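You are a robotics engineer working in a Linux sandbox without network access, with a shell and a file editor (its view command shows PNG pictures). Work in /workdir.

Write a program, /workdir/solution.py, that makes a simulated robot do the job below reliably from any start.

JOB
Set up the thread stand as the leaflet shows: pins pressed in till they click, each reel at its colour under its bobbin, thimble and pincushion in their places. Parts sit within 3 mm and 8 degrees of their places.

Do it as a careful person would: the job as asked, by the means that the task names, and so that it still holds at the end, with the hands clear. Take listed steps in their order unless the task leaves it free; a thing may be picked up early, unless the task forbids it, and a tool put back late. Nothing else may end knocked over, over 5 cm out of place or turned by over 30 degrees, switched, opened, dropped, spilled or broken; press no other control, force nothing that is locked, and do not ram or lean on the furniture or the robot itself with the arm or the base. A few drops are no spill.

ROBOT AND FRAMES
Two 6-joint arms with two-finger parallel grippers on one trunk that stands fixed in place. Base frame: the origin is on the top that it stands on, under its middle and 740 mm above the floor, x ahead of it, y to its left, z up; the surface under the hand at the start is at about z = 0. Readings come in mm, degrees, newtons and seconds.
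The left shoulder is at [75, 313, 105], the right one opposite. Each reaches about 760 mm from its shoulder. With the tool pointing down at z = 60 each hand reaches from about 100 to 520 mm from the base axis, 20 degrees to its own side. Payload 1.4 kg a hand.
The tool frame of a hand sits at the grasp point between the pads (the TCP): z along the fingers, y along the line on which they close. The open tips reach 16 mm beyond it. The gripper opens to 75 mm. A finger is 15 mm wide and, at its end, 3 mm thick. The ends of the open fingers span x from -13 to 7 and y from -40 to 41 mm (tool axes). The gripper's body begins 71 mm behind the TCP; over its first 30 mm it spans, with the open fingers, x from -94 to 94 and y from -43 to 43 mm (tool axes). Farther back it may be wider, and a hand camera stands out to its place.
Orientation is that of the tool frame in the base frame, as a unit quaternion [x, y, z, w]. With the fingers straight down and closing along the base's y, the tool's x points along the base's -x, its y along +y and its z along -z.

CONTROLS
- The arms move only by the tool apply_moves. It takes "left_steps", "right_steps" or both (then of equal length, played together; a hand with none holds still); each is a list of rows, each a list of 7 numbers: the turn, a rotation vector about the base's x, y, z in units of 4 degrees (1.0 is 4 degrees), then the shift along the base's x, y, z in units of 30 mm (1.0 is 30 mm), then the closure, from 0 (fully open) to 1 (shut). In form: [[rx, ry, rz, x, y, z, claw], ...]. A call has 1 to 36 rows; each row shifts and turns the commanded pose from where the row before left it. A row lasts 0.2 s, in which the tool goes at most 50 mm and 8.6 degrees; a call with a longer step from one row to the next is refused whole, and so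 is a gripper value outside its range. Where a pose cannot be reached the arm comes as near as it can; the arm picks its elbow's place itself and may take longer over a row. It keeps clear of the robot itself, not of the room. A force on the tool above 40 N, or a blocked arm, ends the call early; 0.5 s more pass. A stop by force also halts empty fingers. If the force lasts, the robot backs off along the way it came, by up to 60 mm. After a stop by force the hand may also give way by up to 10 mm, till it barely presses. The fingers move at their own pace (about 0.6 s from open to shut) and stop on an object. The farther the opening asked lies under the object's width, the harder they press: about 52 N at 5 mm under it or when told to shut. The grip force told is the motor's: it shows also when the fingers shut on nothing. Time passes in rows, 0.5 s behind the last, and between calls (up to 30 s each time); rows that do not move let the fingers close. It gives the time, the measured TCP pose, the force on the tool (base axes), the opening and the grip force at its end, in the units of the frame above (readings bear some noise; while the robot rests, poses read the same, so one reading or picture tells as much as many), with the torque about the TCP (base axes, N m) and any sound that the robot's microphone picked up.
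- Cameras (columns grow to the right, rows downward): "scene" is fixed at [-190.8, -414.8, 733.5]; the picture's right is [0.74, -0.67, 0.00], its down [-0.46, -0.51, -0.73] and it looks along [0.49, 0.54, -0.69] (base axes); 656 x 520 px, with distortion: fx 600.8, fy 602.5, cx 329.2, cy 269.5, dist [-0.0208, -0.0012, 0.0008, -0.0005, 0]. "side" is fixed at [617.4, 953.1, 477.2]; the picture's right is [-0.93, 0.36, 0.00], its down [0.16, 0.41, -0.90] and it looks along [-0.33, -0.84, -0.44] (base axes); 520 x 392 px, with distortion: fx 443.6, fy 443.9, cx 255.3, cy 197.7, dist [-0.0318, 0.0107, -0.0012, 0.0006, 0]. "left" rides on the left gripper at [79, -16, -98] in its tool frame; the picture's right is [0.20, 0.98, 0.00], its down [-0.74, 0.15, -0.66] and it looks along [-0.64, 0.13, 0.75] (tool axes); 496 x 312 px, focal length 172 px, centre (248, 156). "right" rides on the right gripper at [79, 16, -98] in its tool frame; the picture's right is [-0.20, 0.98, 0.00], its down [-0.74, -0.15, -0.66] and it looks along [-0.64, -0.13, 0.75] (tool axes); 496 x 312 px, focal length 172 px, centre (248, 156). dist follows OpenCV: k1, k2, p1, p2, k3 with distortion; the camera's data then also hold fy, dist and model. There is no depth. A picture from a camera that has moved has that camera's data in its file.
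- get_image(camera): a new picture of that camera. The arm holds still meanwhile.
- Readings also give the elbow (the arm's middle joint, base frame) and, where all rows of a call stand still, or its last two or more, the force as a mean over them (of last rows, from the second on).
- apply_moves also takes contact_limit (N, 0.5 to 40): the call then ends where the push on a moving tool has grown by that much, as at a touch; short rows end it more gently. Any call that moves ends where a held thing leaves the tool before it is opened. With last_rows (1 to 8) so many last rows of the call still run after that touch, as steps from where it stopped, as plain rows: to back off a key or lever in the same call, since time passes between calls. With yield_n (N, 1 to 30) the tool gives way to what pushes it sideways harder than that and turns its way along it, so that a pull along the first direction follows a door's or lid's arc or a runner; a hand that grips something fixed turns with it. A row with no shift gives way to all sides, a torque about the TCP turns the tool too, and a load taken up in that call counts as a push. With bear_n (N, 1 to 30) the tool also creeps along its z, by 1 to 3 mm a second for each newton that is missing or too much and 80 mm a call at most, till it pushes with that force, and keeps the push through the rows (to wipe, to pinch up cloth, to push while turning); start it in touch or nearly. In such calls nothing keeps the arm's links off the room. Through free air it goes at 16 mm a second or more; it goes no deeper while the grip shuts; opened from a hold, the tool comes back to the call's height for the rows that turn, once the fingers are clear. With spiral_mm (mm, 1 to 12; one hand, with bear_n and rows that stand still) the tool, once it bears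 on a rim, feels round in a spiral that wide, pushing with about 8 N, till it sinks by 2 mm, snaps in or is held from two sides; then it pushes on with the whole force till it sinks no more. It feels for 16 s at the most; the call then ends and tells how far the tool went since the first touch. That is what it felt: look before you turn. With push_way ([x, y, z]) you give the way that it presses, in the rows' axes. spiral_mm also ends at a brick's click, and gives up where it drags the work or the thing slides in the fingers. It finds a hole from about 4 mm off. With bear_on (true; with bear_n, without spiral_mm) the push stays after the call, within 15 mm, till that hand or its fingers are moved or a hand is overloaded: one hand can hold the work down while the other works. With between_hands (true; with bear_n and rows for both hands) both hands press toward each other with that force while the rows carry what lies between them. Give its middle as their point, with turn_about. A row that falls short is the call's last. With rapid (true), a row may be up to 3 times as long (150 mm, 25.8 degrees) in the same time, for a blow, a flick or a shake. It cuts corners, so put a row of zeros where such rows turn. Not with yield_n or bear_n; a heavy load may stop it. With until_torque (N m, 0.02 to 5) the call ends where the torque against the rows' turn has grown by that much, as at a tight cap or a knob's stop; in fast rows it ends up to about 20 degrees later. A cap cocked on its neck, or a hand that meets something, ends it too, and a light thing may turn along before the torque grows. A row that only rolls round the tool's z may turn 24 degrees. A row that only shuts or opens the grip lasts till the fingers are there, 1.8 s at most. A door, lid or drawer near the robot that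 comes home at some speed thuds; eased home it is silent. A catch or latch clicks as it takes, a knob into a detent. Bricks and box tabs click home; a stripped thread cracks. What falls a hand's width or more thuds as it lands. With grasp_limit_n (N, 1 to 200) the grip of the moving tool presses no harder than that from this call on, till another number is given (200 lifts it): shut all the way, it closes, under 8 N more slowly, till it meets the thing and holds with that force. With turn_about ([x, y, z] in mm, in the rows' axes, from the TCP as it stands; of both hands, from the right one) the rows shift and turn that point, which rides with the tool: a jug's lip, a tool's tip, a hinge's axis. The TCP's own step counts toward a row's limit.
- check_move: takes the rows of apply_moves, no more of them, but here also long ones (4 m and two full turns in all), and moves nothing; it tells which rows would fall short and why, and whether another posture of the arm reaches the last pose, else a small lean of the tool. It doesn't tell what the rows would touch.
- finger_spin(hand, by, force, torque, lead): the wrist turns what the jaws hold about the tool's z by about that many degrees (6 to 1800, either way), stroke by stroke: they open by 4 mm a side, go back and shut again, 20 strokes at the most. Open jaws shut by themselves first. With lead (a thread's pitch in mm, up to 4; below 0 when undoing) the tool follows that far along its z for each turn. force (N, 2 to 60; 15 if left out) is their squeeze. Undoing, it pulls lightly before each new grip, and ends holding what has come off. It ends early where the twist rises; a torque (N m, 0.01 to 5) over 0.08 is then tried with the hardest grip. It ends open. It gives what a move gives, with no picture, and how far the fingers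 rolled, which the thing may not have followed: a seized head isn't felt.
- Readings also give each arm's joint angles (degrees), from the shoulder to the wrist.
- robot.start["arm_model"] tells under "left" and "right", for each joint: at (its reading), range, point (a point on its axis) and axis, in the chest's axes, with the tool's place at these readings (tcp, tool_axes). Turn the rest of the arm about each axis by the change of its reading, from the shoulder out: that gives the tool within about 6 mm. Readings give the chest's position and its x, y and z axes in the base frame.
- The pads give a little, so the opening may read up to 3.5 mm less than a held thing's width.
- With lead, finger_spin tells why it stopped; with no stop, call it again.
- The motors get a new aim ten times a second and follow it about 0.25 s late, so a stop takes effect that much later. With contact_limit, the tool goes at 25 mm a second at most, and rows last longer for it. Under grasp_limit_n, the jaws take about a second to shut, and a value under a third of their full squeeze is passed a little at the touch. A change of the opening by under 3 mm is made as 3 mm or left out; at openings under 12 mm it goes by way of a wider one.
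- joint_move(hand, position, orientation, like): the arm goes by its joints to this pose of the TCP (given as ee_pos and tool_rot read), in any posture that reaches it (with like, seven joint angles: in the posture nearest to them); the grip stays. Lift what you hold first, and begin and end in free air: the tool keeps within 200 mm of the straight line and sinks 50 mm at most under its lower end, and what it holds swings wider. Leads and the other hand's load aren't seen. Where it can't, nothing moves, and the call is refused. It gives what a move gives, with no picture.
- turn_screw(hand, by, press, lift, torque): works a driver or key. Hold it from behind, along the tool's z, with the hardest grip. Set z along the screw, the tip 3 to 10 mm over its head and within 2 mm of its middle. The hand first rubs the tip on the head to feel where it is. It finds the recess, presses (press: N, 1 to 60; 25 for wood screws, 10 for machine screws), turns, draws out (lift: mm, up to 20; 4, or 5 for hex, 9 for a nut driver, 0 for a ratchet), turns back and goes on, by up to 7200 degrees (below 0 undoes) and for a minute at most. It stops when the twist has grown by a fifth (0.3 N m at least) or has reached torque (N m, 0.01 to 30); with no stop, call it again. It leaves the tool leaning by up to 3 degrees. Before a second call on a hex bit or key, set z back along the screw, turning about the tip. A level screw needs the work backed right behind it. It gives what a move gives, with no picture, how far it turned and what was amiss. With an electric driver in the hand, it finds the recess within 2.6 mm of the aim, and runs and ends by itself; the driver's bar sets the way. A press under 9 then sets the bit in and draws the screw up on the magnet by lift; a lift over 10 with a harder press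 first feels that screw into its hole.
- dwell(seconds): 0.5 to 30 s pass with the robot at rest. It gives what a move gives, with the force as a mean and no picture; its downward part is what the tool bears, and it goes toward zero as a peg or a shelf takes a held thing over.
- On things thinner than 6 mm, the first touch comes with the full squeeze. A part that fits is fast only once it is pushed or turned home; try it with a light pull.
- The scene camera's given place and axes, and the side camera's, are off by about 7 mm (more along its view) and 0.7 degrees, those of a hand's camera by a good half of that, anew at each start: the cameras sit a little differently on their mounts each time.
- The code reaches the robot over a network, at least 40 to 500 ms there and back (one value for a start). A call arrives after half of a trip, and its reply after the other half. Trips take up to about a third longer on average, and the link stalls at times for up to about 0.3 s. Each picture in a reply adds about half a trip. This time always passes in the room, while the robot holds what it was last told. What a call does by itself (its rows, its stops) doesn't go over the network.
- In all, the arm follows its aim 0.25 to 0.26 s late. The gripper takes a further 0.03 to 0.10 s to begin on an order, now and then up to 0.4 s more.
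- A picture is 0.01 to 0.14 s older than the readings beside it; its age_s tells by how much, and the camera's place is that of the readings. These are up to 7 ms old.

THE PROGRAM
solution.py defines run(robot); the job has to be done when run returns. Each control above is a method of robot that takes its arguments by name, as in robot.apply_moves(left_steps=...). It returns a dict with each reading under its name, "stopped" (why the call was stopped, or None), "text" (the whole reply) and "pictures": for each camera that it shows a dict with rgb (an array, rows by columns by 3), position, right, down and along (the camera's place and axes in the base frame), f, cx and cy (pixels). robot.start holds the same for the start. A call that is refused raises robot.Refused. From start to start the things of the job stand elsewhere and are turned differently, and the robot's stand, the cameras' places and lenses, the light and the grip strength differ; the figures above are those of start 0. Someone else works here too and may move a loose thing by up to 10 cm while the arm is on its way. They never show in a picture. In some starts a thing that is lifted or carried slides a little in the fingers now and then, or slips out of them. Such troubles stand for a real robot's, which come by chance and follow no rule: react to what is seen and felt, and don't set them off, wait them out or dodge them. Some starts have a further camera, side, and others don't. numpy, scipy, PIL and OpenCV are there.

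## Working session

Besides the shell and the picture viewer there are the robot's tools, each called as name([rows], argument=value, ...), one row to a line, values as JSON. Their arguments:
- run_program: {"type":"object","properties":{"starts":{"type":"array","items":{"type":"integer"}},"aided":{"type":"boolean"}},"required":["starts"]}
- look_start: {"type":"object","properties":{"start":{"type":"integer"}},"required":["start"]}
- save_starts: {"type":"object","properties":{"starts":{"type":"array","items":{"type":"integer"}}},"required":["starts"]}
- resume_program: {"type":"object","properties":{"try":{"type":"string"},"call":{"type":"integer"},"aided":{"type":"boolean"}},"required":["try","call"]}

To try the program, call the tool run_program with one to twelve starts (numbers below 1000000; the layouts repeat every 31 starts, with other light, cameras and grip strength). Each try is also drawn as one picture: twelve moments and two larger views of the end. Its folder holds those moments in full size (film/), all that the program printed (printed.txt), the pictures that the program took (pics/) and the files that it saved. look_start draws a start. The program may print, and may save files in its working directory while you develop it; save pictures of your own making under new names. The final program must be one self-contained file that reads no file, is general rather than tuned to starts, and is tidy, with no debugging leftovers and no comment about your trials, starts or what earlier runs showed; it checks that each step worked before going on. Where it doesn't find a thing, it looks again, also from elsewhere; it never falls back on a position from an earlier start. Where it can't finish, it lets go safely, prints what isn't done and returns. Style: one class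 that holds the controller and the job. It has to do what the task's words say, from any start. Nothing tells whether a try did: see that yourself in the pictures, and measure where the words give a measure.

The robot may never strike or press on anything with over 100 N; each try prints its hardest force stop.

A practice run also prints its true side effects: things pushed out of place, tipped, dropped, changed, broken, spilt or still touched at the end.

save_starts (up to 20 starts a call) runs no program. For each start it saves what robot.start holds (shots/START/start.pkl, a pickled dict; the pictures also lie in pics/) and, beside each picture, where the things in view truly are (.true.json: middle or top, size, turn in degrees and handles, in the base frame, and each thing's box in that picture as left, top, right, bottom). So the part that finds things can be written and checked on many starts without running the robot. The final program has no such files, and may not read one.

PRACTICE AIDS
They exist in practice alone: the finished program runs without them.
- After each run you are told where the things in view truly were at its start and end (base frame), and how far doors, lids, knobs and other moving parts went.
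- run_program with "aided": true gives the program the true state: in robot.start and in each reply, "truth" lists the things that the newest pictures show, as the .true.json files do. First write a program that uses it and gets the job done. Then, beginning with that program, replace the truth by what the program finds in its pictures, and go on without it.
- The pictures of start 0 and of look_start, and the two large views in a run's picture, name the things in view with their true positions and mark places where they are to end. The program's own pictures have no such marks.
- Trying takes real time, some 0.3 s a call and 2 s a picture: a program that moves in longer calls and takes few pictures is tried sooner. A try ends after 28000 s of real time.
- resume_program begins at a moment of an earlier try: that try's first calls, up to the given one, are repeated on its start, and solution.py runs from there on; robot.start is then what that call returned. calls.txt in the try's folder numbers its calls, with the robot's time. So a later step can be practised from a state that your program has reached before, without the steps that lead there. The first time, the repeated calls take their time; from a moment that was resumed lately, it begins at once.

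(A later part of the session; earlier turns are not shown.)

```bash
cd /workdir && cat src/3_vision.py
```

```text
    # ---------------------------------------------------------------- pictures

    def view_of(self, name, picture):
        """A picture with its camera's data, white-balanced on the table."""
        view = Record(name=name, focal=np.array([picture["f"], picture.get("fy", picture["f"])]),
                      centre=np.array([picture["cx"], picture["cy"]]) - 0.5,
                      lens=np.array(picture.get("dist", np.zeros(5))), maps={},
                      told=(picture["position"], np.stack([picture[k] for k in ("right", "down", "along")], 1)),
                      joints=self.arms[name].joints if name in SIDES else None)
        self.aim(view)
        image = picture["rgb"].astype(np.float32)
        tables = self.gains.setdefault(name, [])
        if len(tables) < 7:
            colours = sample(image, project(view, grid(span(40, 460, 12), span(-600, 600, 12), [0]))[None])[0]
            colours = colours[(colours.max(1) > 90) & (colours.min(1) > 0.6 * colours.max(1))]
            tables.append(np.median(colours, 0) if len(colours) > 30 else TABLE_COLOUR)
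        view.image = image * (TABLE_COLOUR / np.median(tables, 0)).astype(np.float32)
        view.size = np.array(image.shape[1::-1])
        self.mask_arms(view)
        return view

    def mask_arms(self, view):
        """Marks the pixels that the arms cover. The camera's own fingers are kept apart."""
        view.arms, view.fingers = np.zeros(view.image.shape[:2], np.uint8), {}
        corners = unit(grid([-1, 0, 1], [-1, 0, 1], [-1, 0, 1]))
        for hand, arm in self.arms.items():
            place, tool = self.tool_pose(hand)
            parts = [project(view, place + part[::3] @ tool.T) for part in self.hand_parts(hand, arm.gap)]
            balls = self.arm_balls(self.true_joints(hand), self.base(hand))[:-1]
            if hand == view.name:
                for side in (1, -1):
                    edge = project(view, place + finger(arm.gap, side) @ tool.T)
                    view.fingers[side] = paint(np.zeros_like(view.arms), edge, margin=1)
                parts, balls = parts[2:3], balls[:5]
            for pixels in parts:
                paint(view.arms, pixels, margin=0 if hand == view.name else 5)
            for ball in balls:
                paint(view.arms, project(view, ball[:3] + corners * ball[3]), margin=3)

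    def class_map(self, view, label):
        """One where a pixel belongs to a colour class, minus one elsewhere."""
        if not view.maps:
            view.maps["hsv"] = cv2.split(cv2.cvtColor(view.image / 255, cv2.COLOR_RGB2HSV))
        if label not in view.maps:
            hue, saturation, value = view.maps["hsv"]
            blueness = (view.image[..., 2] - view.image[..., 0]) / (255 * value + 5)
            if label in HUES:
                low, high, least = HUES[label]
                inside = ((hue - low) % 360 < high - low) & (saturation > least) & (value > 0.12)
            elif label in ("white", "steel"):
                inside = (blueness > -0.105) & (saturation < 0.3) & (value > (0.5 if label == "white" else 0.2))
            elif label == "table":
                inside = (blueness < -0.09) & (saturation < 0.36) & (value > 0.3)
            elif label in ("dull", "odd"):
                inside = (np.maximum(self.class_map(view, "table"), self.class_map(view, "wood")) > 0) ^ (label == "odd")
            elif label == "dark":
                inside = (value < 0.42) & (blueness > -0.3)
            else:
                inside = value < 0.68 * cv2.blur(value, (15, 15))
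            view.maps[label] = np.where(inside, 1, -1).astype(np.float32)
        return view.maps[label]

    def clear_of(self, view, thing, foot, axis, owners, solids):
        """One where nothing is expected between the camera and a thing, zero elsewhere."""
        hidden, middle = view.arms.copy(), foot + axis * thing.height / 2
        if view.fingers:
            place, tool = view.tool
            gap, local, eye = self.arms[view.name].gap, (middle - place) @ tool, (view.place - place) @ tool
            for side, mask in view.fingers.items():
                if max(side * local[1], side * eye[1]) > gap / 2 - 1:
                    hidden |= mask
            load = self.arms[view.name].load
            if load and load is not thing:
                for _, _, pixels in self.outline(view, load, *self.pose_of(load)):
                    paint(hidden, pixels, margin=3)
        steps = span(0.02, 1.4, 0.02)
        line = view.place + steps[:, None] * (middle - view.place)
        apart = prism_distance(line[:, None], solids, flat=True)
        near = prism_distance(line[:, None], solids).min(0) < thing.height / 2 + thing.radius + 12
        inside = apart[np.searchsorted(steps, 0.995)] < 0
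        ahead = (steps[apart.argmin(0)] < 0.99) & (solids[:, 7] > min(foot[2], middle[2]) + 2)
        for k in np.flatnonzero(near & np.where(inside, solids[:, 6] > middle[2], ahead)):
            if owners[k] is not thing:
                paint(hidden, project(view, prism_corners(solids[k])), margin=1)
        return (1 - hidden).astype(np.float32)

    @staticmethod
    def outline(view, thing, foot, axis):
        """A thing's parts from the farthest to the nearest: class, points on its rings, their pixels."""
        angles = np.arange(32) * np.pi / 16
        circle = 1.003 * np.c_[np.cos(angles), np.sin(angles)] @ across(axis)
        parts = []
        for label, rings in BARE.get(thing.kind, []) * bool(axis[2] < 0.7 or thing.kind == "pin" and thing.hand) \
                + SHAPES[thing.kind]:
            points = np.concatenate([foot + axis * z + circle * radius for radius, z in rings])
            parts.append((thing.colour if label == "own" else label, points, project(view, points)))
        return parts[::1 if axis @ (view.place - foot) > thing.height / 2 else -1]

    def locate(self, view, thing, foot, axis, reach, clear):
        """Slides a thing's colour template over the picture, by up to reach pixels."""
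        parts = self.outline(view, thing, foot, axis)
        pixels = np.concatenate([p for _, _, p in parts])
        if not np.isfinite(pixels).all() or np.ptp(pixels, axis=0).max() > 250:
            return Record(foot=foot, quality=0.0, visible=0.0, expected=0.0)
        corner = np.floor(pixels.min(0)) - 4
        size = (np.ceil(pixels.max(0)) + 5 - corner).astype(int)
        canvas = np.zeros(size[::-1] * 3, np.uint8)
        for k, (_, _, outline) in enumerate(parts):
            paint(canvas, (outline - corner) * 3 + 1, k + 1)
        body = (canvas > 0).astype(np.uint8)
        ring = cv2.dilate(body, np.ones((21, 21), np.uint8)) - cv2.dilate(body, np.ones((7, 7), np.uint8))
        labels = list(dict.fromkeys(label for label, _, _ in parts if label))
        regions = [(label, 0.7 / len(labels), np.isin(canvas, [k + 1 for k, p in enumerate(parts) if p[0] == label]))
                   for label in labels] + [({"pincushion": "red", "thimble": "odd"}.get(thing.kind, labels[0]), -0.3, ring)]
        reach = int(np.ceil(reach))
        shift = np.c_[np.eye(2), reach - corner]

        def crop(image):
            return cv2.warpAffine(image, shift, tuple(map(int, size + 2 * reach)), flags=cv2.INTER_NEAREST)

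        glare = thing.kind == "bobbin" and not (thing.done or thing.hand) and axis @ unit(view.place - foot) > 0.95
        clear, score, visible = crop(clear), 0, 0
        for label, weight, region in regions:
            template = cv2.resize(region.astype(np.float32), tuple(map(int, size)), interpolation=cv2.INTER_AREA)
            template /= max(template.sum(), 1e-3)
            votes = np.maximum(*(crop(self.class_map(view, name)) for name in (label, "white" if glare else label)))
            score = score + weight * cv2.matchTemplate(votes * clear, template, cv2.TM_CCORR)
            visible = visible + abs(weight) * cv2.matchTemplate(clear, template, cv2.TM_CCORR)
        offsets = grid(*[np.arange(-reach, reach + 1)] * 2)[:, ::-1]
        quality = ((score + 0.03) / (visible + 0.06)).ravel()
        best = np.argmax((1.2 * score / (visible + 0.2)).ravel() - 0.05 * (length(offsets) / reach) ** 2)
        middle = foot + axis * thing.height / 2
        depth = (middle - view.place) @ view.axes[:, 2]
        moved = view.place + ray(view, project(view, middle) + offsets[best]) * depth - middle
        return Record(foot=foot + moved, quality=quality[best], visible=min(visible.ravel()[best], 1.0),
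                      expected=visible[reach, reach])

    def contour(self, view, thing, foot, axis, clear):
        """Points on a thing's visible edges, with the edges' normals in the picture."""
        points, normals, covers = [], [], []
        for _, rings, pixels in self.outline(view, thing, foot, axis)[::-1]:
            if not np.isfinite(pixels).all():
                continue
            hull = cv2.convexHull(pixels.astype(np.float32), returnPoints=False)[:, 0]
            loop = np.r_[hull, hull[0]]
            sides = np.diff(pixels[loop], axis=0)
            arc = np.r_[0, np.cumsum(length(sides))]
            at = np.linspace(0, arc[-1], int(np.clip(arc[-1] / 2.5, 12, 48)), endpoint=False)
            side = np.clip(np.searchsorted(arc, at, "right") - 1, 0, len(sides) - 1)
            share = (at - arc[side]) / np.maximum(length(sides[side]), 1e-6)
            edge = rings[loop[side]] + share[:, None] * (rings[loop[side + 1]] - rings[loop[side]])
            outward, where = unit(sides[:, ::-1] * [1, -1]), project(view, edge)
            keep = np.ones(len(at), bool)
            for normal, level in covers:
                keep &= (where @ normal.T - level).max(1) > 1.0
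            probes = where[:, None] + outward[side][:, None] * np.array([-1.0, 0, 1.5])[:, None]
            keep &= sample(clear, probes).min(1) > 0.5
            points.append(edge[keep])
            normals.append(outward[side][keep])
            covers.append((outward, (outward * pixels[hull]).sum(1)))
        return (np.concatenate(points), np.concatenate(normals)) if points else (np.zeros((0, 3)), np.zeros((0, 2)))

    @staticmethod
    def trace(view, pixels, normals, reach):
        """The strongest change of colour near each pixel, along its normal: its offset and its strength."""
        steps = np.arange(-reach - 1, reach + 1.01, 0.5)
        profile = sample(view.image, pixels[:, None] + normals[:, None] * steps[:, None])
        change = length(profile[:, 2:] - profile[:, :-2])
        peaks = (change[:, 1:-1] >= change[:, :-2]) & (change[:, 1:-1] >= change[:, 2:])
        best = np.argmax(peaks * np.sqrt(change[:, 1:-1]) * np.exp(-0.5 * (steps[2:-2] / reach) ** 2), 1)
        rows = np.arange(len(pixels))
        before, peak, after = (change[rows, best + k] for k in range(3))
        offset = steps[2 + best] + np.clip(0.25 * (after - before) / np.maximum(2 * peak - before - after, 1e-3),
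                                           -0.25, 0.25)
        return offset, np.clip((peak - 4) / 14, 0, 1) * peaks[rows, best]

    def fit(self, view, thing, foot, axis, clear, slack, pivot):
        """Fits a thing's edges. Each row of slack is a likely shift and turn about the pivot."""
        def posed(amounts):
            twist = amounts @ slack
            return pivot + twist[:3] + spin(twist[3:]) @ (foot - pivot), spin(twist[3:]) @ axis

        amounts = np.zeros(len(slack))
        for reach in (2.5, 1.5, 1.5):
            points, normals = self.contour(view, thing, *posed(amounts), clear)
            if len(points) < 7:
                return None
            pixels = project(view, points)
            offset, strength = self.trace(view, pixels, normals, reach)
            nudged = points + 0.01 * (slack[:, None, :3] + np.cross(slack[:, None, 3:], points - pivot))
            slope = ((project(view, nudged) - pixels) * normals).sum(-1).T / 0.01
            step, noise = np.zeros(len(slack)), 0.3 * np.sqrt(max(len(points) / 14, 1))
            for width in (reach, 0.8, 0.5, 0.5):
                weight = strength / (1 + ((offset - slope @ step) / width) ** 2) / noise ** 2
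                scatter = np.linalg.inv(slope.T * weight @ slope + np.eye(len(slack)))
                step = scatter @ (slope.T * weight @ offset - amounts)
            amounts = amounts + step
        foot, axis = posed(amounts)
        lever = slack[:, :3] + np.cross(slack[:, 3:], foot + axis * thing.height / 2 - pivot)
        return Record(foot=foot, axis=axis, scatter=lever.T @ scatter @ lever, amounts=amounts,
                      support=np.mean(strength * (np.abs(offset - slope @ step) < 0.7)))

    def measure(self, view, thing, foot, axis, reach, room):
        """Looks for a thing near an expected pose; gives how well it matched and the fit, if any."""
        clear = self.clear_of(view, thing, foot, axis, *room)
        match = self.locate(view, thing, foot, axis, reach, clear)
        if match.visible < 0.36 or match.quality < 0.45:
            return match, None
        middle = match.foot + axis * thing.height / 2
        sight = middle - view.place
        slack = np.zeros((5, 6))
        slack[:2, :3], slack[2, :3] = across(unit(sight)) * length(sight) * 4 / view.focal[0], 0.06 * sight
        slack[3:, 3:] = across(axis) * DEG if axis[2] > 0.7 else [8 * DEG * UP, DEG * np.cross(axis, UP)]
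        fit = self.fit(view, thing, match.foot, axis, clear, slack, middle)
        sound = fit and fit.support > (0.8 if thing.kind == "mast" else 0.35) and abs(fit.amounts[2]) < 4
        if sound:
            fit.worth = match.quality * match.visible
        return match, fit if sound else None

    def sighting_of(self, view, thing, fit):
        play = 2.5 if thing.done and thing.kind != "pin" else 1.5 * (thing.kind == "mast")
        sighting = self.sighting(view, thing.frame, thing.foot + thing.axis * thing.height / 2,
                                 fit.foot + fit.axis * thing.height / 2, fit.scatter + np.eye(3) * play ** 2,
                                 0.45 if thing.own else 0.25)
        sighting.thing, sighting.axis, sighting.worth = thing, fit.axis, fit.worth
        return sighting

    def reconcile(self, view, sightings, prior):
        """Corrects the filter from a prior. Where sightings disagree, the arm may be farther off than usual."""
        outcomes = []
        for unusual in (False, True)[:1 + (view.name in SIDES)]:
            self.state, self.spread = prior[0].copy(), prior[1].copy()
            if unusual:
                self.unsettle(view.name, 0.5, 4)
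            kept = self.correct(view, sightings)
            outcomes.append((sum(sighting.worth for sighting in kept) - 0.5 * unusual, kept, self.state, self.spread))
            if len(kept) == len(sightings):
                break
        _, kept, self.state, self.spread = max(outcomes, key=lambda outcome: outcome[0])
        self.aim(view)
        return kept

    def see(self, view, sought=None):
        """Corrects the filter by the known things in a picture and looks for those that are missing."""
        prior, sightings, tried, absent, kept = (self.state.copy(), self.spread.copy()), [], {}, {}, []
        self.aim(view)
        for _ in range(3):
            room, count = self.solids(), len(sightings)
            for k, thing in enumerate(self.things):
                if not thing.frame.known or thing.hand or any(s.thing is thing for s in sightings):
                    continue
                local, slope = self.predict(view, thing.frame, thing.foot + thing.axis * thing.height / 2)
                pixel = project(view, self.middle_of(thing))
                scale = view.focal[0] / max(local[2], 1)
                if not (np.abs(pixel - view.size / 2) < view.size / 2).all() or scale * thing.radius < 1.6:
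                    continue
                lateral = np.c_[np.eye(2), -local[:2] / local[2]] @ slope
                doubt = 3 * np.sqrt(np.linalg.eigvalsh(lateral @ self.spread @ lateral.T)[-1]) + 2
                limit = {"hole": 14, "pin": 22, "mast": 12 * (view.name in SIDES and local[2] < 400)}.get(thing.kind, 120)
                if doubt > min(limit, 0.6 * tried.get(k, np.inf)):
                    continue
                tried[k] = doubt
                match, fit = self.measure(view, thing, *self.pose_of(thing), min(doubt * scale + 1, 70), room)
                absent[k] = match.expected > 0.36 if thing is sought else match.expected > 0.7 and match.quality < 0.3
                if fit:
                    sightings.append(self.sighting_of(view, thing, fit))
            if len(sightings) == count:
                break
            kept = self.reconcile(view, sightings, prior)
            if 0 < sum(s.frame is self.stand for s in kept) < 3 and self.spread_of(self.stand, prior[1]) > 12:
                kept = self.reconcile(view, [s for s in kept if s.frame is not self.stand], prior)
        view.seen = [sighting.thing for sighting in kept]
        for sighting, thing in zip(kept, view.seen):
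            if thing.axis[2] < 0.7 and view.name in SIDES:
                thing.axis = unit(sighting.axis * [1, 1, 0]) @ self.frame_pose(thing.frame)[1]
                thing.foot = sighting.point - thing.axis * thing.height / 2
        for k in tried:
            thing = self.things[k]
            if thing in view.seen:
                thing.sightings, thing.misses = thing.sightings + (view.name in SIDES), 0
                if thing.sightings and not thing.fallen:
                    self.widen(self.middle_of(thing), 200)
            elif absent[k] or any(s.thing is thing for s in sightings):
                thing.misses += 1
        self.discover(view)
        view.maps.clear()

    def discover(self, view):
        """Looks all over a picture for loose things whose place is unknown or in doubt."""
        wanted = [t for t in self.parts if t.frame is t.own and not t.hand and t not in view.seen
                  and (t.misses or not t.frame.known or view.name in SIDES and not t.sightings)]
        if not wanted or not self.leaflet.known:
            return
        owners, solids = room = self.solids(wanted)
        taken, furniture = view.arms.copy(), np.zeros_like(view.arms)
        for owner, solid in zip(owners, solids):
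            paint(furniture if owner is self.stand or owner is self.holder else taken,
                  project(view, prism_corners(solid)), margin=2)
        for dot in self.dots:
            paint(taken, self.outline(view, dot, *self.pose_of(dot))[0][2], margin=1)
        for mask in view.fingers.values():
            taken |= mask
        view.ground = self.class_map(view, "table") * (1 - (taken | furniture))
        for thing in wanted:
            label = thing.colour or {"pincushion": "red", "thimble": "steel"}.get(thing.kind, "brass")
            _, _, stats, centres = cv2.connectedComponentsWithStats((self.class_map(view, label) > 0).astype(np.uint8))
            covered = taken if thing.fallen else taken | furniture
            fits = [self.identify(view, thing, centre, stat[4], room) for stat, centre in zip(stats[1:], centres[1:])
                    if stat[4] > 5 and not covered[int(centre[1]), int(centre[0])]]
            best = max(filter(None, fits), key=lambda fit: fit.score, default=None)
            if best:
                self.leave_loose(thing, best.rest, best.axis, 40)
                self.correct(view, [self.sighting_of(view, thing, best)])
                thing.sightings = 0
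                view.seen.append(thing)
                for _, _, pixels in self.outline(view, thing, *self.pose_of(thing)):
                    paint(taken, pixels, margin=2)

    def resting(self, view, thing, pixel, axis):
        """The foot of a thing that rests on the table or the furniture with its middle at a pixel."""
        owners, solids = self.solids(self.parts)
        tops = solids[[owner is self.stand or owner is self.holder for owner in owners]]
        half = axis * thing.height / 2
        for floor in [*np.sort(tops[:, 7])[::-1] * thing.fallen, 0]:
            middle = at_height(view, pixel, floor - self.floor_under(thing, -half, axis))
            if (prism_distance(middle, tops, flat=True)[tops[:, 7] == floor] < 0).any():
                break
        return middle - half

    def identify(self, view, thing, pixel, area, room):
        """The best fit of a thing to a patch of its colour, or None. One that has fallen may lie any way."""
        foot = self.resting(view, thing, pixel, UP)
        scale = view.focal[0] / max((foot - view.place) @ view.axes[:, 2], 1)
        size = scale ** 2 * thing.radius * np.hypot(2 * thing.height, np.pi * thing.radius)
        around = sample(view.ground, project(view, foot + turn(2, YAWS)[:, :, 0] * (thing.radius + 22))[None])
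        if not (foot[0] > -130 and min(length(foot - shoulder(hand)) for hand in SIDES) < 700
                and scale * thing.radius > 2 and 0.08 < area / size < 1.8
                and (foot[2] > 1 or (around > 0).sum() > 5 + 2 * (around < 0).sum())):
            return None
        headings = np.arange(0, 180 if thing.kind in ALIKE else 360, 10 if thing.kind == "pin" else 20) * DEG
        best, reach = None, scale * max(thing.radius, thing.height / 3) + 2
        for axis in [UP, *turn(2, headings)[:, :, 0]][:None if thing.fallen else 1]:
            match, fit = self.measure(view, thing, self.resting(view, thing, pixel, axis), axis, reach, room)
            if fit and match.quality > 0.6 and match.visible > 0.7 and fit.support > 0.5 and abs(fit.amounts[2]) < 2.5:
                fit.score, fit.axis = match.quality + fit.support, UP if axis[2] else unit(fit.axis * [1, 1, 0])
                fit.rest = self.resting(view, thing, project(view, fit.foot + fit.axis * thing.height / 2), fit.axis)
                best = fit if not best or fit.score > best.score else best
        rivals = [t for t in self.parts if best and t is not thing and t.kind not in ("pin", "thimble")
                  and (t.colour or "red") == (thing.colour or thing.kind == "pincushion" and "red")]
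        for rival in rivals:
            other = self.locate(view, rival, self.resting(view, rival, pixel, UP), UP, scale * rival.height / 2,
                                1 - view.arms.astype(np.float32))
            if other.quality > best.score - best.support:
                return None
        return best

    def search(self, views, pattern, low, high, yaws):
        """The pose (x, y, yaw) at which a pattern of (class, weight, points) matches the views best."""
        cell, origin = 3.0, np.array(low) - 330.0
        xs, ys = (np.arange(a, b + 350, 5 * cell) + 2 * cell for a, b in zip(origin, high))
        shape = 5 * len(xs), 5 * len(ys)
        layers = [(np.zeros(shape, np.float32), np.array(points, float)[:, :2]) for _, _, points in pattern]
        for view in views:
            for (layer, _), (label, weight, points) in zip(layers, pattern):
                votes = self.class_map(view, label) * view.clear
                if label not in ("wood", "dark", "table"):
                    votes = cv2.dilate(np.maximum(votes, 0), np.ones((3, 3)))
                pixels = project(view, grid(xs, ys, [points[0][2]])).reshape(len(xs), len(ys), 2)
                layer += sample(votes, cv2.resize(pixels.astype(np.float32), shape[::-1])) * weight / len(points)
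            view.maps.clear()

        def scores(places, yaw, blurred):
            total = 0
            for layer, (_, points) in zip(blurred, layers):
                index = np.round((places[:, None] + points @ turn(2, yaw)[:2, :2].T - origin) / cell).astype(int)
                total = total + layer[index[..., 0], index[..., 1]].sum(1)
            return total

        def best_of(places, angles, blurred):
            table = np.array([scores(places, yaw, blurred) for yaw in angles])
            return sorted(((row.max(), *places[row.argmax()], yaw) for row, yaw in zip(table, angles)), reverse=True)

        rough = best_of(grid(span(low[0], high[0], 12), span(low[1], high[1], 12)), yaws,
                        [cv2.blur(layer, (5, 5)) for layer, _ in layers])
        sharp = [cv2.blur(layer, (2, 2)) for layer, _ in layers]
        _, *pose = max(best_of(grid(x + span(-12, 12, 2), y + span(-12, 12, 2)), yaw + span(-4, 4, 1) * DEG,
                                   sharp)[0] for _, x, y, yaw in rough[:10])
        return np.array(pose)

    def find_furniture(self, views, frames):
        """Finds the leaflet, the stand or the pins' holder by their colours and shapes."""
        def patch(label, weight, aside, heights):
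            return [(label, weight / len(heights),
                     grid([b * np.sin(LEAFLET_LEAN)], -span(*aside, 25), [round(b * np.cos(LEAFLET_LEAN))]))
                    for b in heights]

        def border(half_x, half_y, z):
            return np.r_[grid(span(-half_x, half_x, 25), [-half_y, half_y], [z]),
                         grid([-half_x, half_x], span(-half_y, half_y, 25), [z])]

        for frame in frames:
            owners, solids = self.solids()
            for view in views:
                self.aim(view)
                hidden = view.arms.copy()
                for mask in view.fingers.values():
                    hidden |= mask
                for owner, solid in zip(owners, solids):
                    if owner is None or owner is self.stand and frame is not owner:
                        paint(hidden, project(view, prism_corners(solid)), margin=3)
                view.clear = 1 - hidden
            if frame is self.stand:
                pattern = [("wood", 1, border(129, 67, 4)), ("wood", 1, border(129, 67, 24)),
                           ("wood", 1, border(129, 30, 48) + [0, 37, 0]), ("wood", -0.7, border(165, 105, 24))]
                pattern += [(c, 0.25, [dot // 1]) for c, dot in zip(COLOURS, DOTS)]
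                pose = self.search(views, pattern, (100, -420), (560, 420), np.arange(0, 360, 5) * DEG)
                self.set_frame(frame, pose, [20, 20, 4 * DEG])
            elif frame is self.holder:
                pins = [pin.foot for pin in self.pins if pin.frame is frame and not pin.hand]
                pattern = [("dark", 1, border(70, 40, 20)), ("dark", 1, border(70, 40, 4)),
                           ("dark", -1, border(100, 70, 20))]
                pattern += [("brass", len(pins) / 9, np.array(pins) * [1, 1, 0] + UP * z) for z in (24, 48, 72) if pins]
                pose = self.search(views, pattern, (60, -650), (680, 450), np.arange(0, 360, 5) * DEG)
                spread = 4 if any(view.name in SIDES for view in views) else 20
                self.set_frame(frame, pose, [spread, spread, 2.5 * DEG])
            else:
                pattern = (patch("wood", 2, (62, 188), (34, 64, 95)) + patch("wood", 1, (-65, 15), (34, 64))
                           + patch("wood", 0.4, (-175, -135), (190,)) + patch("wood", -1, (-90, 200), (10, 125))
                           + patch("table", -1, (-195, 195), (10, 125, 285)))
                pose = self.search(views, pattern, (280, -480), (780, 480), np.arange(-80, 81, 4) * DEG)
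                self.set_frame(frame, pose, [10, 10, 3 * DEG])
            self.widen(self.frame_pose(frame)[0], 200)

    def calibrate_camera(self, view):
        """Finds where a hand's camera sits on its mount from the tips of the open fingers."""
        arm, grey = self.arms[view.name], view.image.mean(-1)
        place, tool = view.tool
        sightings = []
        for side in (-1, 1):
            nominal = tip = np.array([7, side * (arm.gap / 2 + 1.45), 16.0])
            for half in (16, 7, 7):
                z, y = np.mgrid[half:-half - 0.01:-0.25, -half:half + 0.01:0.25]
                patch = sample(grey, project(view, place + (tip + np.stack([0 * y, y, z], -1)) @ tool.T))
                ground, black = np.percentile(patch, [70, 2])
                cover = np.clip((ground - patch) / max(ground - black, 1), 0, 1)
                _, blobs = cv2.connectedComponents((cover > 0.5).astype(np.uint8))
                own = blobs == 1 + np.argmax(np.bincount(blobs[-1], minlength=2)[1:])
                own = cv2.dilate(own.astype(np.uint8), np.ones((9, 9), np.uint8))
                width = np.clip((cover - 0.15) / 0.7, 0, 1) * own
                row = np.argmax(width.sum(1) > 4.8)
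                if row == 0 or ground < 100:
                    return
                end = np.interp(4.8, width.sum(1)[row - 1:row + 1], z[row - 1:row + 1, 0])
                tip = tip + [0, np.average(y, weights=width * (z > end - 3)), end]
            if np.std(patch[own == 0]) > 14:
                return
            seen = place + tool @ tip
            sightings.append(self.sighting(view, None, nominal, seen, np.outer(*[seen - view.place] * 2), 0.4))
        arm.tips_seen += len(self.correct(view, sightings)) == 2
```

```bash
cd /workdir && tail -8 src/0_head.py; cat src/1_filter.py; sed -n 1,100p src/2_room.py
```

```text
    pixels = pixels[np.isfinite(pixels[:, 0])]
    if len(pixels) > 2:
        hull = np.round(cv2.convexHull(pixels.astype(np.float32)) * 16).astype(np.int32)
        cv2.fillConvexPoly(mask, hull, value, shift=4)
        if margin:
            cv2.polylines(mask, [hull], True, value, 2 * margin, shift=4)
    return mask


class ThreadStandJob:
    """The controller and the job."""

    def __init__(self, robot):
        self.robot = robot
        self.random = np.random.default_rng(0)
        self.state, self.spread = np.zeros(0), np.zeros((0, 0))
        self.cameras = {name: self.add_state(np.zeros(6), [5, 5, 6] + [0.55 * DEG] * 3)
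                        for name in robot.start["pictures"] if name not in SIDES}
        self.reply, self.gains, self.heard, self.bumped = robot.start, {}, "", False
        self.arms = {}
        for hand in SIDES:
            joints = self.read_joints(hand, robot.start)
            self.arms[hand] = Record(
                slot=self.add_arm(), joints=joints, command=joints.copy(), bias=np.zeros(6),
                way=np.zeros(6), gap=FULL_GAP, opening=FULL_GAP, load=None, tips_seen=0, in_step=False,
                barred=np.zeros((0, 6)), trail=np.zeros((0, 6)))
        self.bounds = np.full(len(BEARINGS), -np.inf)
        for hand, arm in self.arms.items():
            self.widen(shoulder(hand), 140)
            self.widen(self.arm_balls(arm.joints, shoulder(hand))[-1, :3], 125)
        self.stand, self.holder, self.leaflet, table = (self.add_frame() for _ in range(4))
        self.set_frame(table, np.zeros(3), [0.5, 0.5, DEG])
        self.dots = [self.add_thing("dot", c, self.stand, place) for c, place in zip(COLOURS, DOTS)]
        self.holes = [self.add_thing("hole", c, self.stand, place) for c, place in zip(COLOURS, HOLES)]
        self.pins = [self.add_thing("pin", None, self.holder, place, f"pin {k + 1}") for k, place in enumerate(SOCKETS)]
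        self.reels = [self.add_thing("reel", c) for c in COLOURS]
        self.bobbins = [self.add_thing("bobbin", c) for c in COLOURS]
        self.cushion, self.thimble = self.add_thing("pincushion"), self.add_thing("thimble")
        self.parts = self.pins + self.reels + self.bobbins + [self.cushion, self.thimble]
        self.things = self.parts + self.dots + self.holes + [self.add_thing("mast", None, table)]

    # ---------------------------------------------------------------- the filter

    def add_state(self, mean, spread):
        first = len(self.state)
        self.state = np.r_[self.state, mean]
        self.spread = np.pad(self.spread, (0, len(mean)))
        self.spread[first:, first:] = np.diag(np.square(spread))
        return slice(first, len(self.state))

    def add_arm(self):
        slot, coupling = self.add_state(ARM_MEAN, ARM_SPREAD), np.eye(len(ARM_MEAN))
        places, axes, _ = chain(HOME)
        coupling[BASE, OFFSET] = -np.cross(axes, places[6] - places[:6]).T
        self.spread[slot, slot] = coupling @ self.spread[slot, slot] @ coupling.T
        return slot

    def add_frame(self):
        """A place and turn on the table."""
        return Record(slot=self.add_state(np.zeros(3), np.ones(3)), known=False)

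    def set_frame(self, frame, pose, spread):
        self.state[frame.slot] = pose
        self.spread[frame.slot], self.spread[:, frame.slot] = 0, 0
        self.spread[frame.slot, frame.slot] = np.diag(np.square(spread))
        frame.known = True

    def loosen(self, frame, shift, angle=0.0):
        self.spread[frame.slot, frame.slot] += np.diag(np.square([shift, shift, angle]))

    @staticmethod
    def spread_of(frame, spread):
        return np.sqrt(np.diag(spread)[frame.slot][:2].max())

    def add_thing(self, kind, colour=None, frame=None, foot=(0, 0, 0), name=None):
        """A round thing: the middle of its foot and its axis, in a frame or in the hand that holds it."""
        own = self.add_frame() if kind in GRIPS else None
        return Record(name=name or f"{colour or 'the'} {kind}", kind=kind, colour=colour, own=own,
                      frame=frame or own, foot=np.array(foot, float), axis=UP, hand=None, done=False,
                      radius=SIZES[kind][0], height=SIZES[kind][1], sightings=0, misses=0, tried=[], fallen=False)

    def frame_pose(self, frame):
        x, y, yaw = self.state[frame.slot]
        return np.array([x, y, 0.0]), turn(2, yaw)

    def in_frame(self, frame, points):
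        place, axes = self.frame_pose(frame)
        return place + points @ axes.T

    def pose_of(self, thing):
        place, axes = self.tool_pose(thing.hand) if thing.hand else self.frame_pose(thing.frame)
        return place + axes @ thing.foot, axes @ thing.axis

    def middle_of(self, thing):
        foot, axis = self.pose_of(thing)
        return foot + axis * thing.height / 2

    def error_model(self, hand, joints):
        """How the errors of the joints follow from an arm's share of the filter."""
        model = np.zeros(joints.shape + ARM_MEAN.shape)
        model[..., OFFSET] = model[..., WOBBLE] = np.eye(6)
        model[..., 1:5, SAG] = gravity(joints)[..., None] * np.eye(4)
        model[..., 0, LASH] = self.arms[hand].way[0]
        model[..., :4, GAIN] = (joints - HOME)[..., :4, None] * np.eye(4)
        return model

    def joint_error(self, hand, joints):
        return self.error_model(hand, joints) @ self.state[self.arms[hand].slot]

    def true_joints(self, hand):
        joints = self.arms[hand].joints
        return joints + self.joint_error(hand, joints)

    def motor_joints(self, hand, joints):
        return joints - self.joint_error(hand, joints - self.joint_error(hand, joints))

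    def base(self, hand):
        return shoulder(hand) + self.state[self.arms[hand].slot][BASE]

    def tool_pose(self, hand):
        return forward(self.true_joints(hand), self.base(hand))

    def posture(self, hand, place, tool):
        return inverse(place - self.base(hand), tool)

    @staticmethod
    def read_joints(hand, reply):
        """The motors' angles from the joint readings, refined by the finer reading of the TCP."""
        side, read = SIDES[hand], reply[f"{hand}_joint angles"]
        joints = np.radians([-side * read[0], read[1], read[3] - 90, read[4] - 90, side * (read[5] - 90),
                             side * read[6]])
        places, axes, tool = chain(joints, shoulder(hand))
        read_tool = Rotation.from_quat(reply[f"{hand}_tool_rot"]).as_matrix()
        slope = np.r_[np.cross(axes, places[6] - places[:6]).T / 0.1, axes.T / 0.001, np.eye(6) / 0.001]
        miss = np.r_[(reply[f"{hand}_ee_pos"] - places[6]) / 0.1, spin_of(read_tool @ tool.T) / 0.001, np.zeros(6)]
        return joints + np.linalg.lstsq(slope, miss, rcond=None)[0]

    def take_readings(self, reply):
        self.reply, self.heard = reply, self.heard + str(reply.get("heard", ""))
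        self.bumped = bool(reply["stopped"]) or "leant on" in reply["text"]
        for hand, arm in self.arms.items():
            joints = self.read_joints(hand, reply)
            moved = joints - arm.joints
            arm.way = np.where(np.abs(moved) > 0.12 * DEG, np.sign(moved), arm.way)
            arm.joints, arm.gap = joints, reply[f"{hand}_finger_gap"]
            if length(moved) > 0.15 * DEG:
                self.unsettle(hand, 0.93 * np.exp(-length(moved) / (25 * DEG)), 1 + (joints[4] / (32 * DEG)) ** 2)

    def unsettle(self, hand, keep, scale):
        """Keeps only a share of what is known of an arm's leftover errors; the rest is new, on some scale."""
        index = np.arange(len(self.state))[self.arms[hand].slot][WOBBLE]
        self.state[index] *= keep
        self.spread[index] *= keep
        self.spread[:, index] *= keep
        self.spread[index, index] += (1 - keep ** 2) * (scale * ARM_SPREAD[WOBBLE]) ** 2

    def aim(self, view):
        """Sets a view's pose from the filter, and the slope of its shift and turn over the state."""
        view.slope = np.zeros((6, len(self.state)))
        if view.name in self.cameras:
            slot = self.cameras[view.name]
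            view.place, view.axes = view.told[0] + self.state[slot][:3], spin(self.state[slot][3:]) @ view.told[1]
            view.slope[:, slot] = np.eye(6)
            return
        slot = self.arms[view.name].slot
        model, error = self.error_model(view.name, view.joints), self.state[slot]
        places, axes, tool = chain(view.joints + model @ error, self.base(view.name))
        mount = camera_mount(view.name)
        view.tool = places[6], tool
        view.place = places[6] + tool @ (mount[0] + error[MOUNT][:3])
        view.axes = tool @ spin(error[MOUNT][3:]) @ mount[1]
        slope = np.r_[np.cross(axes, view.place - places[:6]).T, axes.T] @ model
        slope[:, MOUNT], slope[:3, BASE] = np.kron(np.eye(2), tool), np.eye(3)
        view.slope[:, slot] = slope

    def predict(self, view, frame, point):
        """A point of a frame, or else of the view's tool, in the camera's axes, with its slope."""
        slope = view.slope.copy()
        if frame:
            place, axes = self.frame_pose(frame)
            slope[:3, frame.slot] -= np.c_[np.eye(3)[:, :2], np.cross(UP, axes @ point)]
        else:
            place, axes = view.tool
            slope[:, self.arms[view.name].slot][:, np.r_[OFFSET, SAG, LASH, WOBBLE, BASE, GAIN]] = 0
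        sight = place + axes @ point - view.place
        return sight @ view.axes, view.axes.T @ (np.cross(sight, slope[3:].T).T - slope[:3])

    def correct(self, view, sightings):
        """Corrects the filter by sightings of points, leaving out those that the rest contradict."""
        prior, kept = self.state.copy(), list(sightings)
        for _ in range(3):
            self.aim(view)
            if not kept:
                return kept
            slopes, misses = [], []
            for sighting in kept:
                expected, slope = self.predict(view, sighting.frame, sighting.point)
                slopes.append(sighting.weight @ slope)
                misses.append(sighting.weight @ (sighting.seen - expected + slope @ (self.state - prior)))
            while kept:
                slope, miss = np.concatenate(slopes), np.concatenate(misses)
                trust = np.linalg.inv(slope @ self.spread @ slope.T + np.eye(len(miss)))
                pull, count = (trust @ miss).reshape(-1, 3), np.arange(len(kept))
                blocks = trust.reshape(len(kept), 3, -1, 3)[count, :, count]
                surprise = (pull * np.linalg.solve(blocks, pull[..., None])[..., 0]).sum(1)
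                worst = np.argmax(surprise)
                if surprise[worst] < 20:
                    break
                del kept[worst], slopes[worst], misses[worst]
            gain = self.spread @ slope.T @ trust
            self.state = prior + gain @ miss if kept else prior
        if kept:
            spread = self.spread - gain @ slope @ self.spread
            self.spread = (spread + spread.T) / 2
        self.aim(view)
        return kept

    @staticmethod
    def sighting(view, frame, point, seen, scatter, pixels):
        """A point of a frame, seen at a place with the given covariance and an error in pixels."""
        sight = seen - view.place
        scatter = scatter + np.eye(3) * (pixels * (sight @ view.axes[:, 2]) / view.focal[0]) ** 2
        scatter = scatter + np.outer(sight, sight) * 0.02 ** 2
        weight = np.linalg.inv(np.linalg.cholesky(view.axes.T @ scatter @ view.axes))
        return Record(frame=frame, point=point, seen=sight @ view.axes, weight=weight)

    # ---------------------------------------------------------------- the room

    def solids(self, leave_out=()):
        """What stands on the table, as prisms, with the frame or thing that each belongs to."""
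        found = [(None, solid) for solid in body_solids(map(self.base, SIDES))]

        def block(frame, middle, top, half, **more):
            if frame.known:
                x, y, _ = self.in_frame(frame, np.array([*middle, 0]))
                found.append((frame, prism(x, y, top, half=half, yaw=self.state[frame.slot][2], **more)))

        block(self.stand, (0, 0), 24, (135, 73.5))
        block(self.stand, (0, 36.5), 48, (135, 37), bottom=24)
        block(self.stand, PEG[:2], 38, (0, 0), radius=5.5, bottom=24)
        block(self.holder, (0, 0), 20, (75, 45))
        block(self.leaflet, (72, 0), 139, (72, 213), slope=1 / np.tan(LEAFLET_LEAN))
        block(self.leaflet, (190, 0), 139, (46, 213), slope=-3.0)
        for thing in self.parts:
            if thing.frame.known and not thing.hand and thing not in leave_out:
                foot, axis = self.pose_of(thing)
                x, y, z = foot + axis * thing.height / 2
                rise = abs(axis[2]) * thing.height / 2 + length(axis[:2]) * thing.radius
                half = length(axis[:2]) * thing.height / 2
                found.append((thing, prism(x, y, z + rise, thing.radius, (max(half - thing.radius / 2, 0), 0),
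                                           np.arctan2(axis[1], axis[0]), z - rise)))
        return [owner for owner, _ in found], np.array([solid for _, solid in found])

    def widen(self, place, radius):
        """Takes it that no wall comes nearer to a place than a radius."""
        self.bounds = np.maximum(self.bounds, BEARINGS @ place + radius)

    def from_walls(self, balls):
        return (self.bounds - balls[..., :3] @ BEARINGS.T - balls[..., 3:]).min((-1, -2))

    def parking(self, hand, work=(0, 0)):
        """The resting posture that is swung as far to the arm's own side as the walls and a place of work allow."""
        swings = np.outer([75, 60, 45, 30, 15, 0], [SIDES[hand] * DEG, 0, 0, 0, 0, 0])
        postures = np.r_[FOLDED + swings, RAISED + swings]
        balls = self.arm_balls(postures, shoulder(hand))[:, 2:]
        room = np.minimum((length(balls[..., :2] - work[:2]) - balls[..., 3]).min(1), 85)
        return postures[np.argmax(np.where((self.from_walls(balls) > 10) | (postures == FOLDED).all(1), room, -np.inf))]

    @staticmethod
    def arm_balls(joints, base):
        """Balls (x, y, z, radius) that cover an arm's links from the shoulder on; the last is for the hand."""
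        places, axes, tool = chain(joints, base)
        balls = [(places[..., 1, :] + (places[..., 2, :] - places[..., 1, :]) * s, r)
                 for s, r in zip(span(0, 1, 1 / 6), (49, 41, 33, 34, 36, 52, 68))]
        balls += [(places[..., 2, :] + (places[..., 3, :] - places[..., 2, :]) * s, 48) for s in span(0.2, 1, 0.2)]
        balls += [(places[..., 4, :] + 78 * axes[..., 4, :], 38)]
        balls += [(places[..., 6, :] + tool @ [-44, 0, z], r) for z, r in ((-205, 44), (-166, 44), (-120, 34))]
        balls += [(places[..., 6, :] + tool @ [-20, 0, -55], 105)]
        return np.stack([np.concatenate([p, np.full(p.shape[:-1] + (1,), r)], -1) for p, r in balls], -2)

    @staticmethod
    def hand_parts(hand, gap):
        """Points on the two fingers, the gripper's body and its camera, in the tool frame."""
        body = np.r_[grid(span(-92, 2, 8), span(-48, 48, 8), [-62]), grid([-92, 2], span(-48, 48, 8), [-75, -88]),
                     grid(span(-92, 2, 8), [-48, 48], [-75, -88])]
        eye, axes = camera_mount(hand)
        camera = np.r_[eye + grid(span(-12, 12, 6), span(-12, 12, 6), [-4, -26]) @ axes.T,
                       grid(span(0, 72, 8), [-10 * SIDES[hand]], [-112])]
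        return [finger(gap, 1), finger(gap, -1), body, camera]

    @staticmethod
    def from_solids(points, balls, solids):
        """How far the points of a hand and the balls of its forearm, in several postures, are from solids."""
        links, tops = balls[:, 5:-1], solids[:, 7] + np.abs(solids[:, 8]) * solids[:, 3]
        tall = solids[tops > (links[..., 2] - links[..., 3]).min() - 40]
        least = (prism_distance(links[..., None, :3], tall) - links[..., 3:]).min((1, 2), initial=50)
        low, high = points.min(1) - 35, points.max(1) + 35
        for solid, top in zip(solids, tops):
            extent = np.hypot(solid[3], solid[4]) + solid[5]
            close = ((low[:, :2] < solid[:2] + extent) & (high[:, :2] > solid[:2] - extent)).all(1)
            close &= (low[:, 2] < top) & (high[:, 2] > solid[6])
            if close.any():
                least[close] = np.minimum(least[close], prism_distance(points[close], solid).min(1))
        return least

    @staticmethod
    def from_arms(points, balls, far):
        """How far a hand is from its own upper arm, and hand and arm from the balls of the other arm."""
        least = (length(balls[:, 3:-1, None, :3] - far[:, :3]) - balls[:, 3:-1, None, 3] - far[:, 3]).min((1, 2))
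        for ball in [*np.swapaxes(balls[:, :5], 0, 1), *np.broadcast_to(far[:, None], (len(far), len(balls), 4))]:
            close = length(ball[:, :3] - balls[:, -1, :3]) < 170 + ball[:, 3]
            apart = length(points[close, ::2] - ball[close, None, :3]).min(1) - ball[close, 3]
            least[close] = np.minimum(least[close], apart)
        return least

    def clearance(self, hand, joints, gap, work=None, load=None, leave_out=()):
        """How far an arm, in each of several postures, stays from the table, the things and the robot.

        At a place of work, the fingertips may come close to its floor and the other arm counts as parked. The robot
        guards itself by its motors' readings, so the postures that these tell have to be clear of it as well.
        """
        def placed(postures, base, parts, step):
            place, tool = forward(postures, base)
            points = place[:, None] + np.concatenate(parts)[::step] @ np.swapaxes(tool, 1, 2)
            return points, self.arm_balls(postures, base)
```

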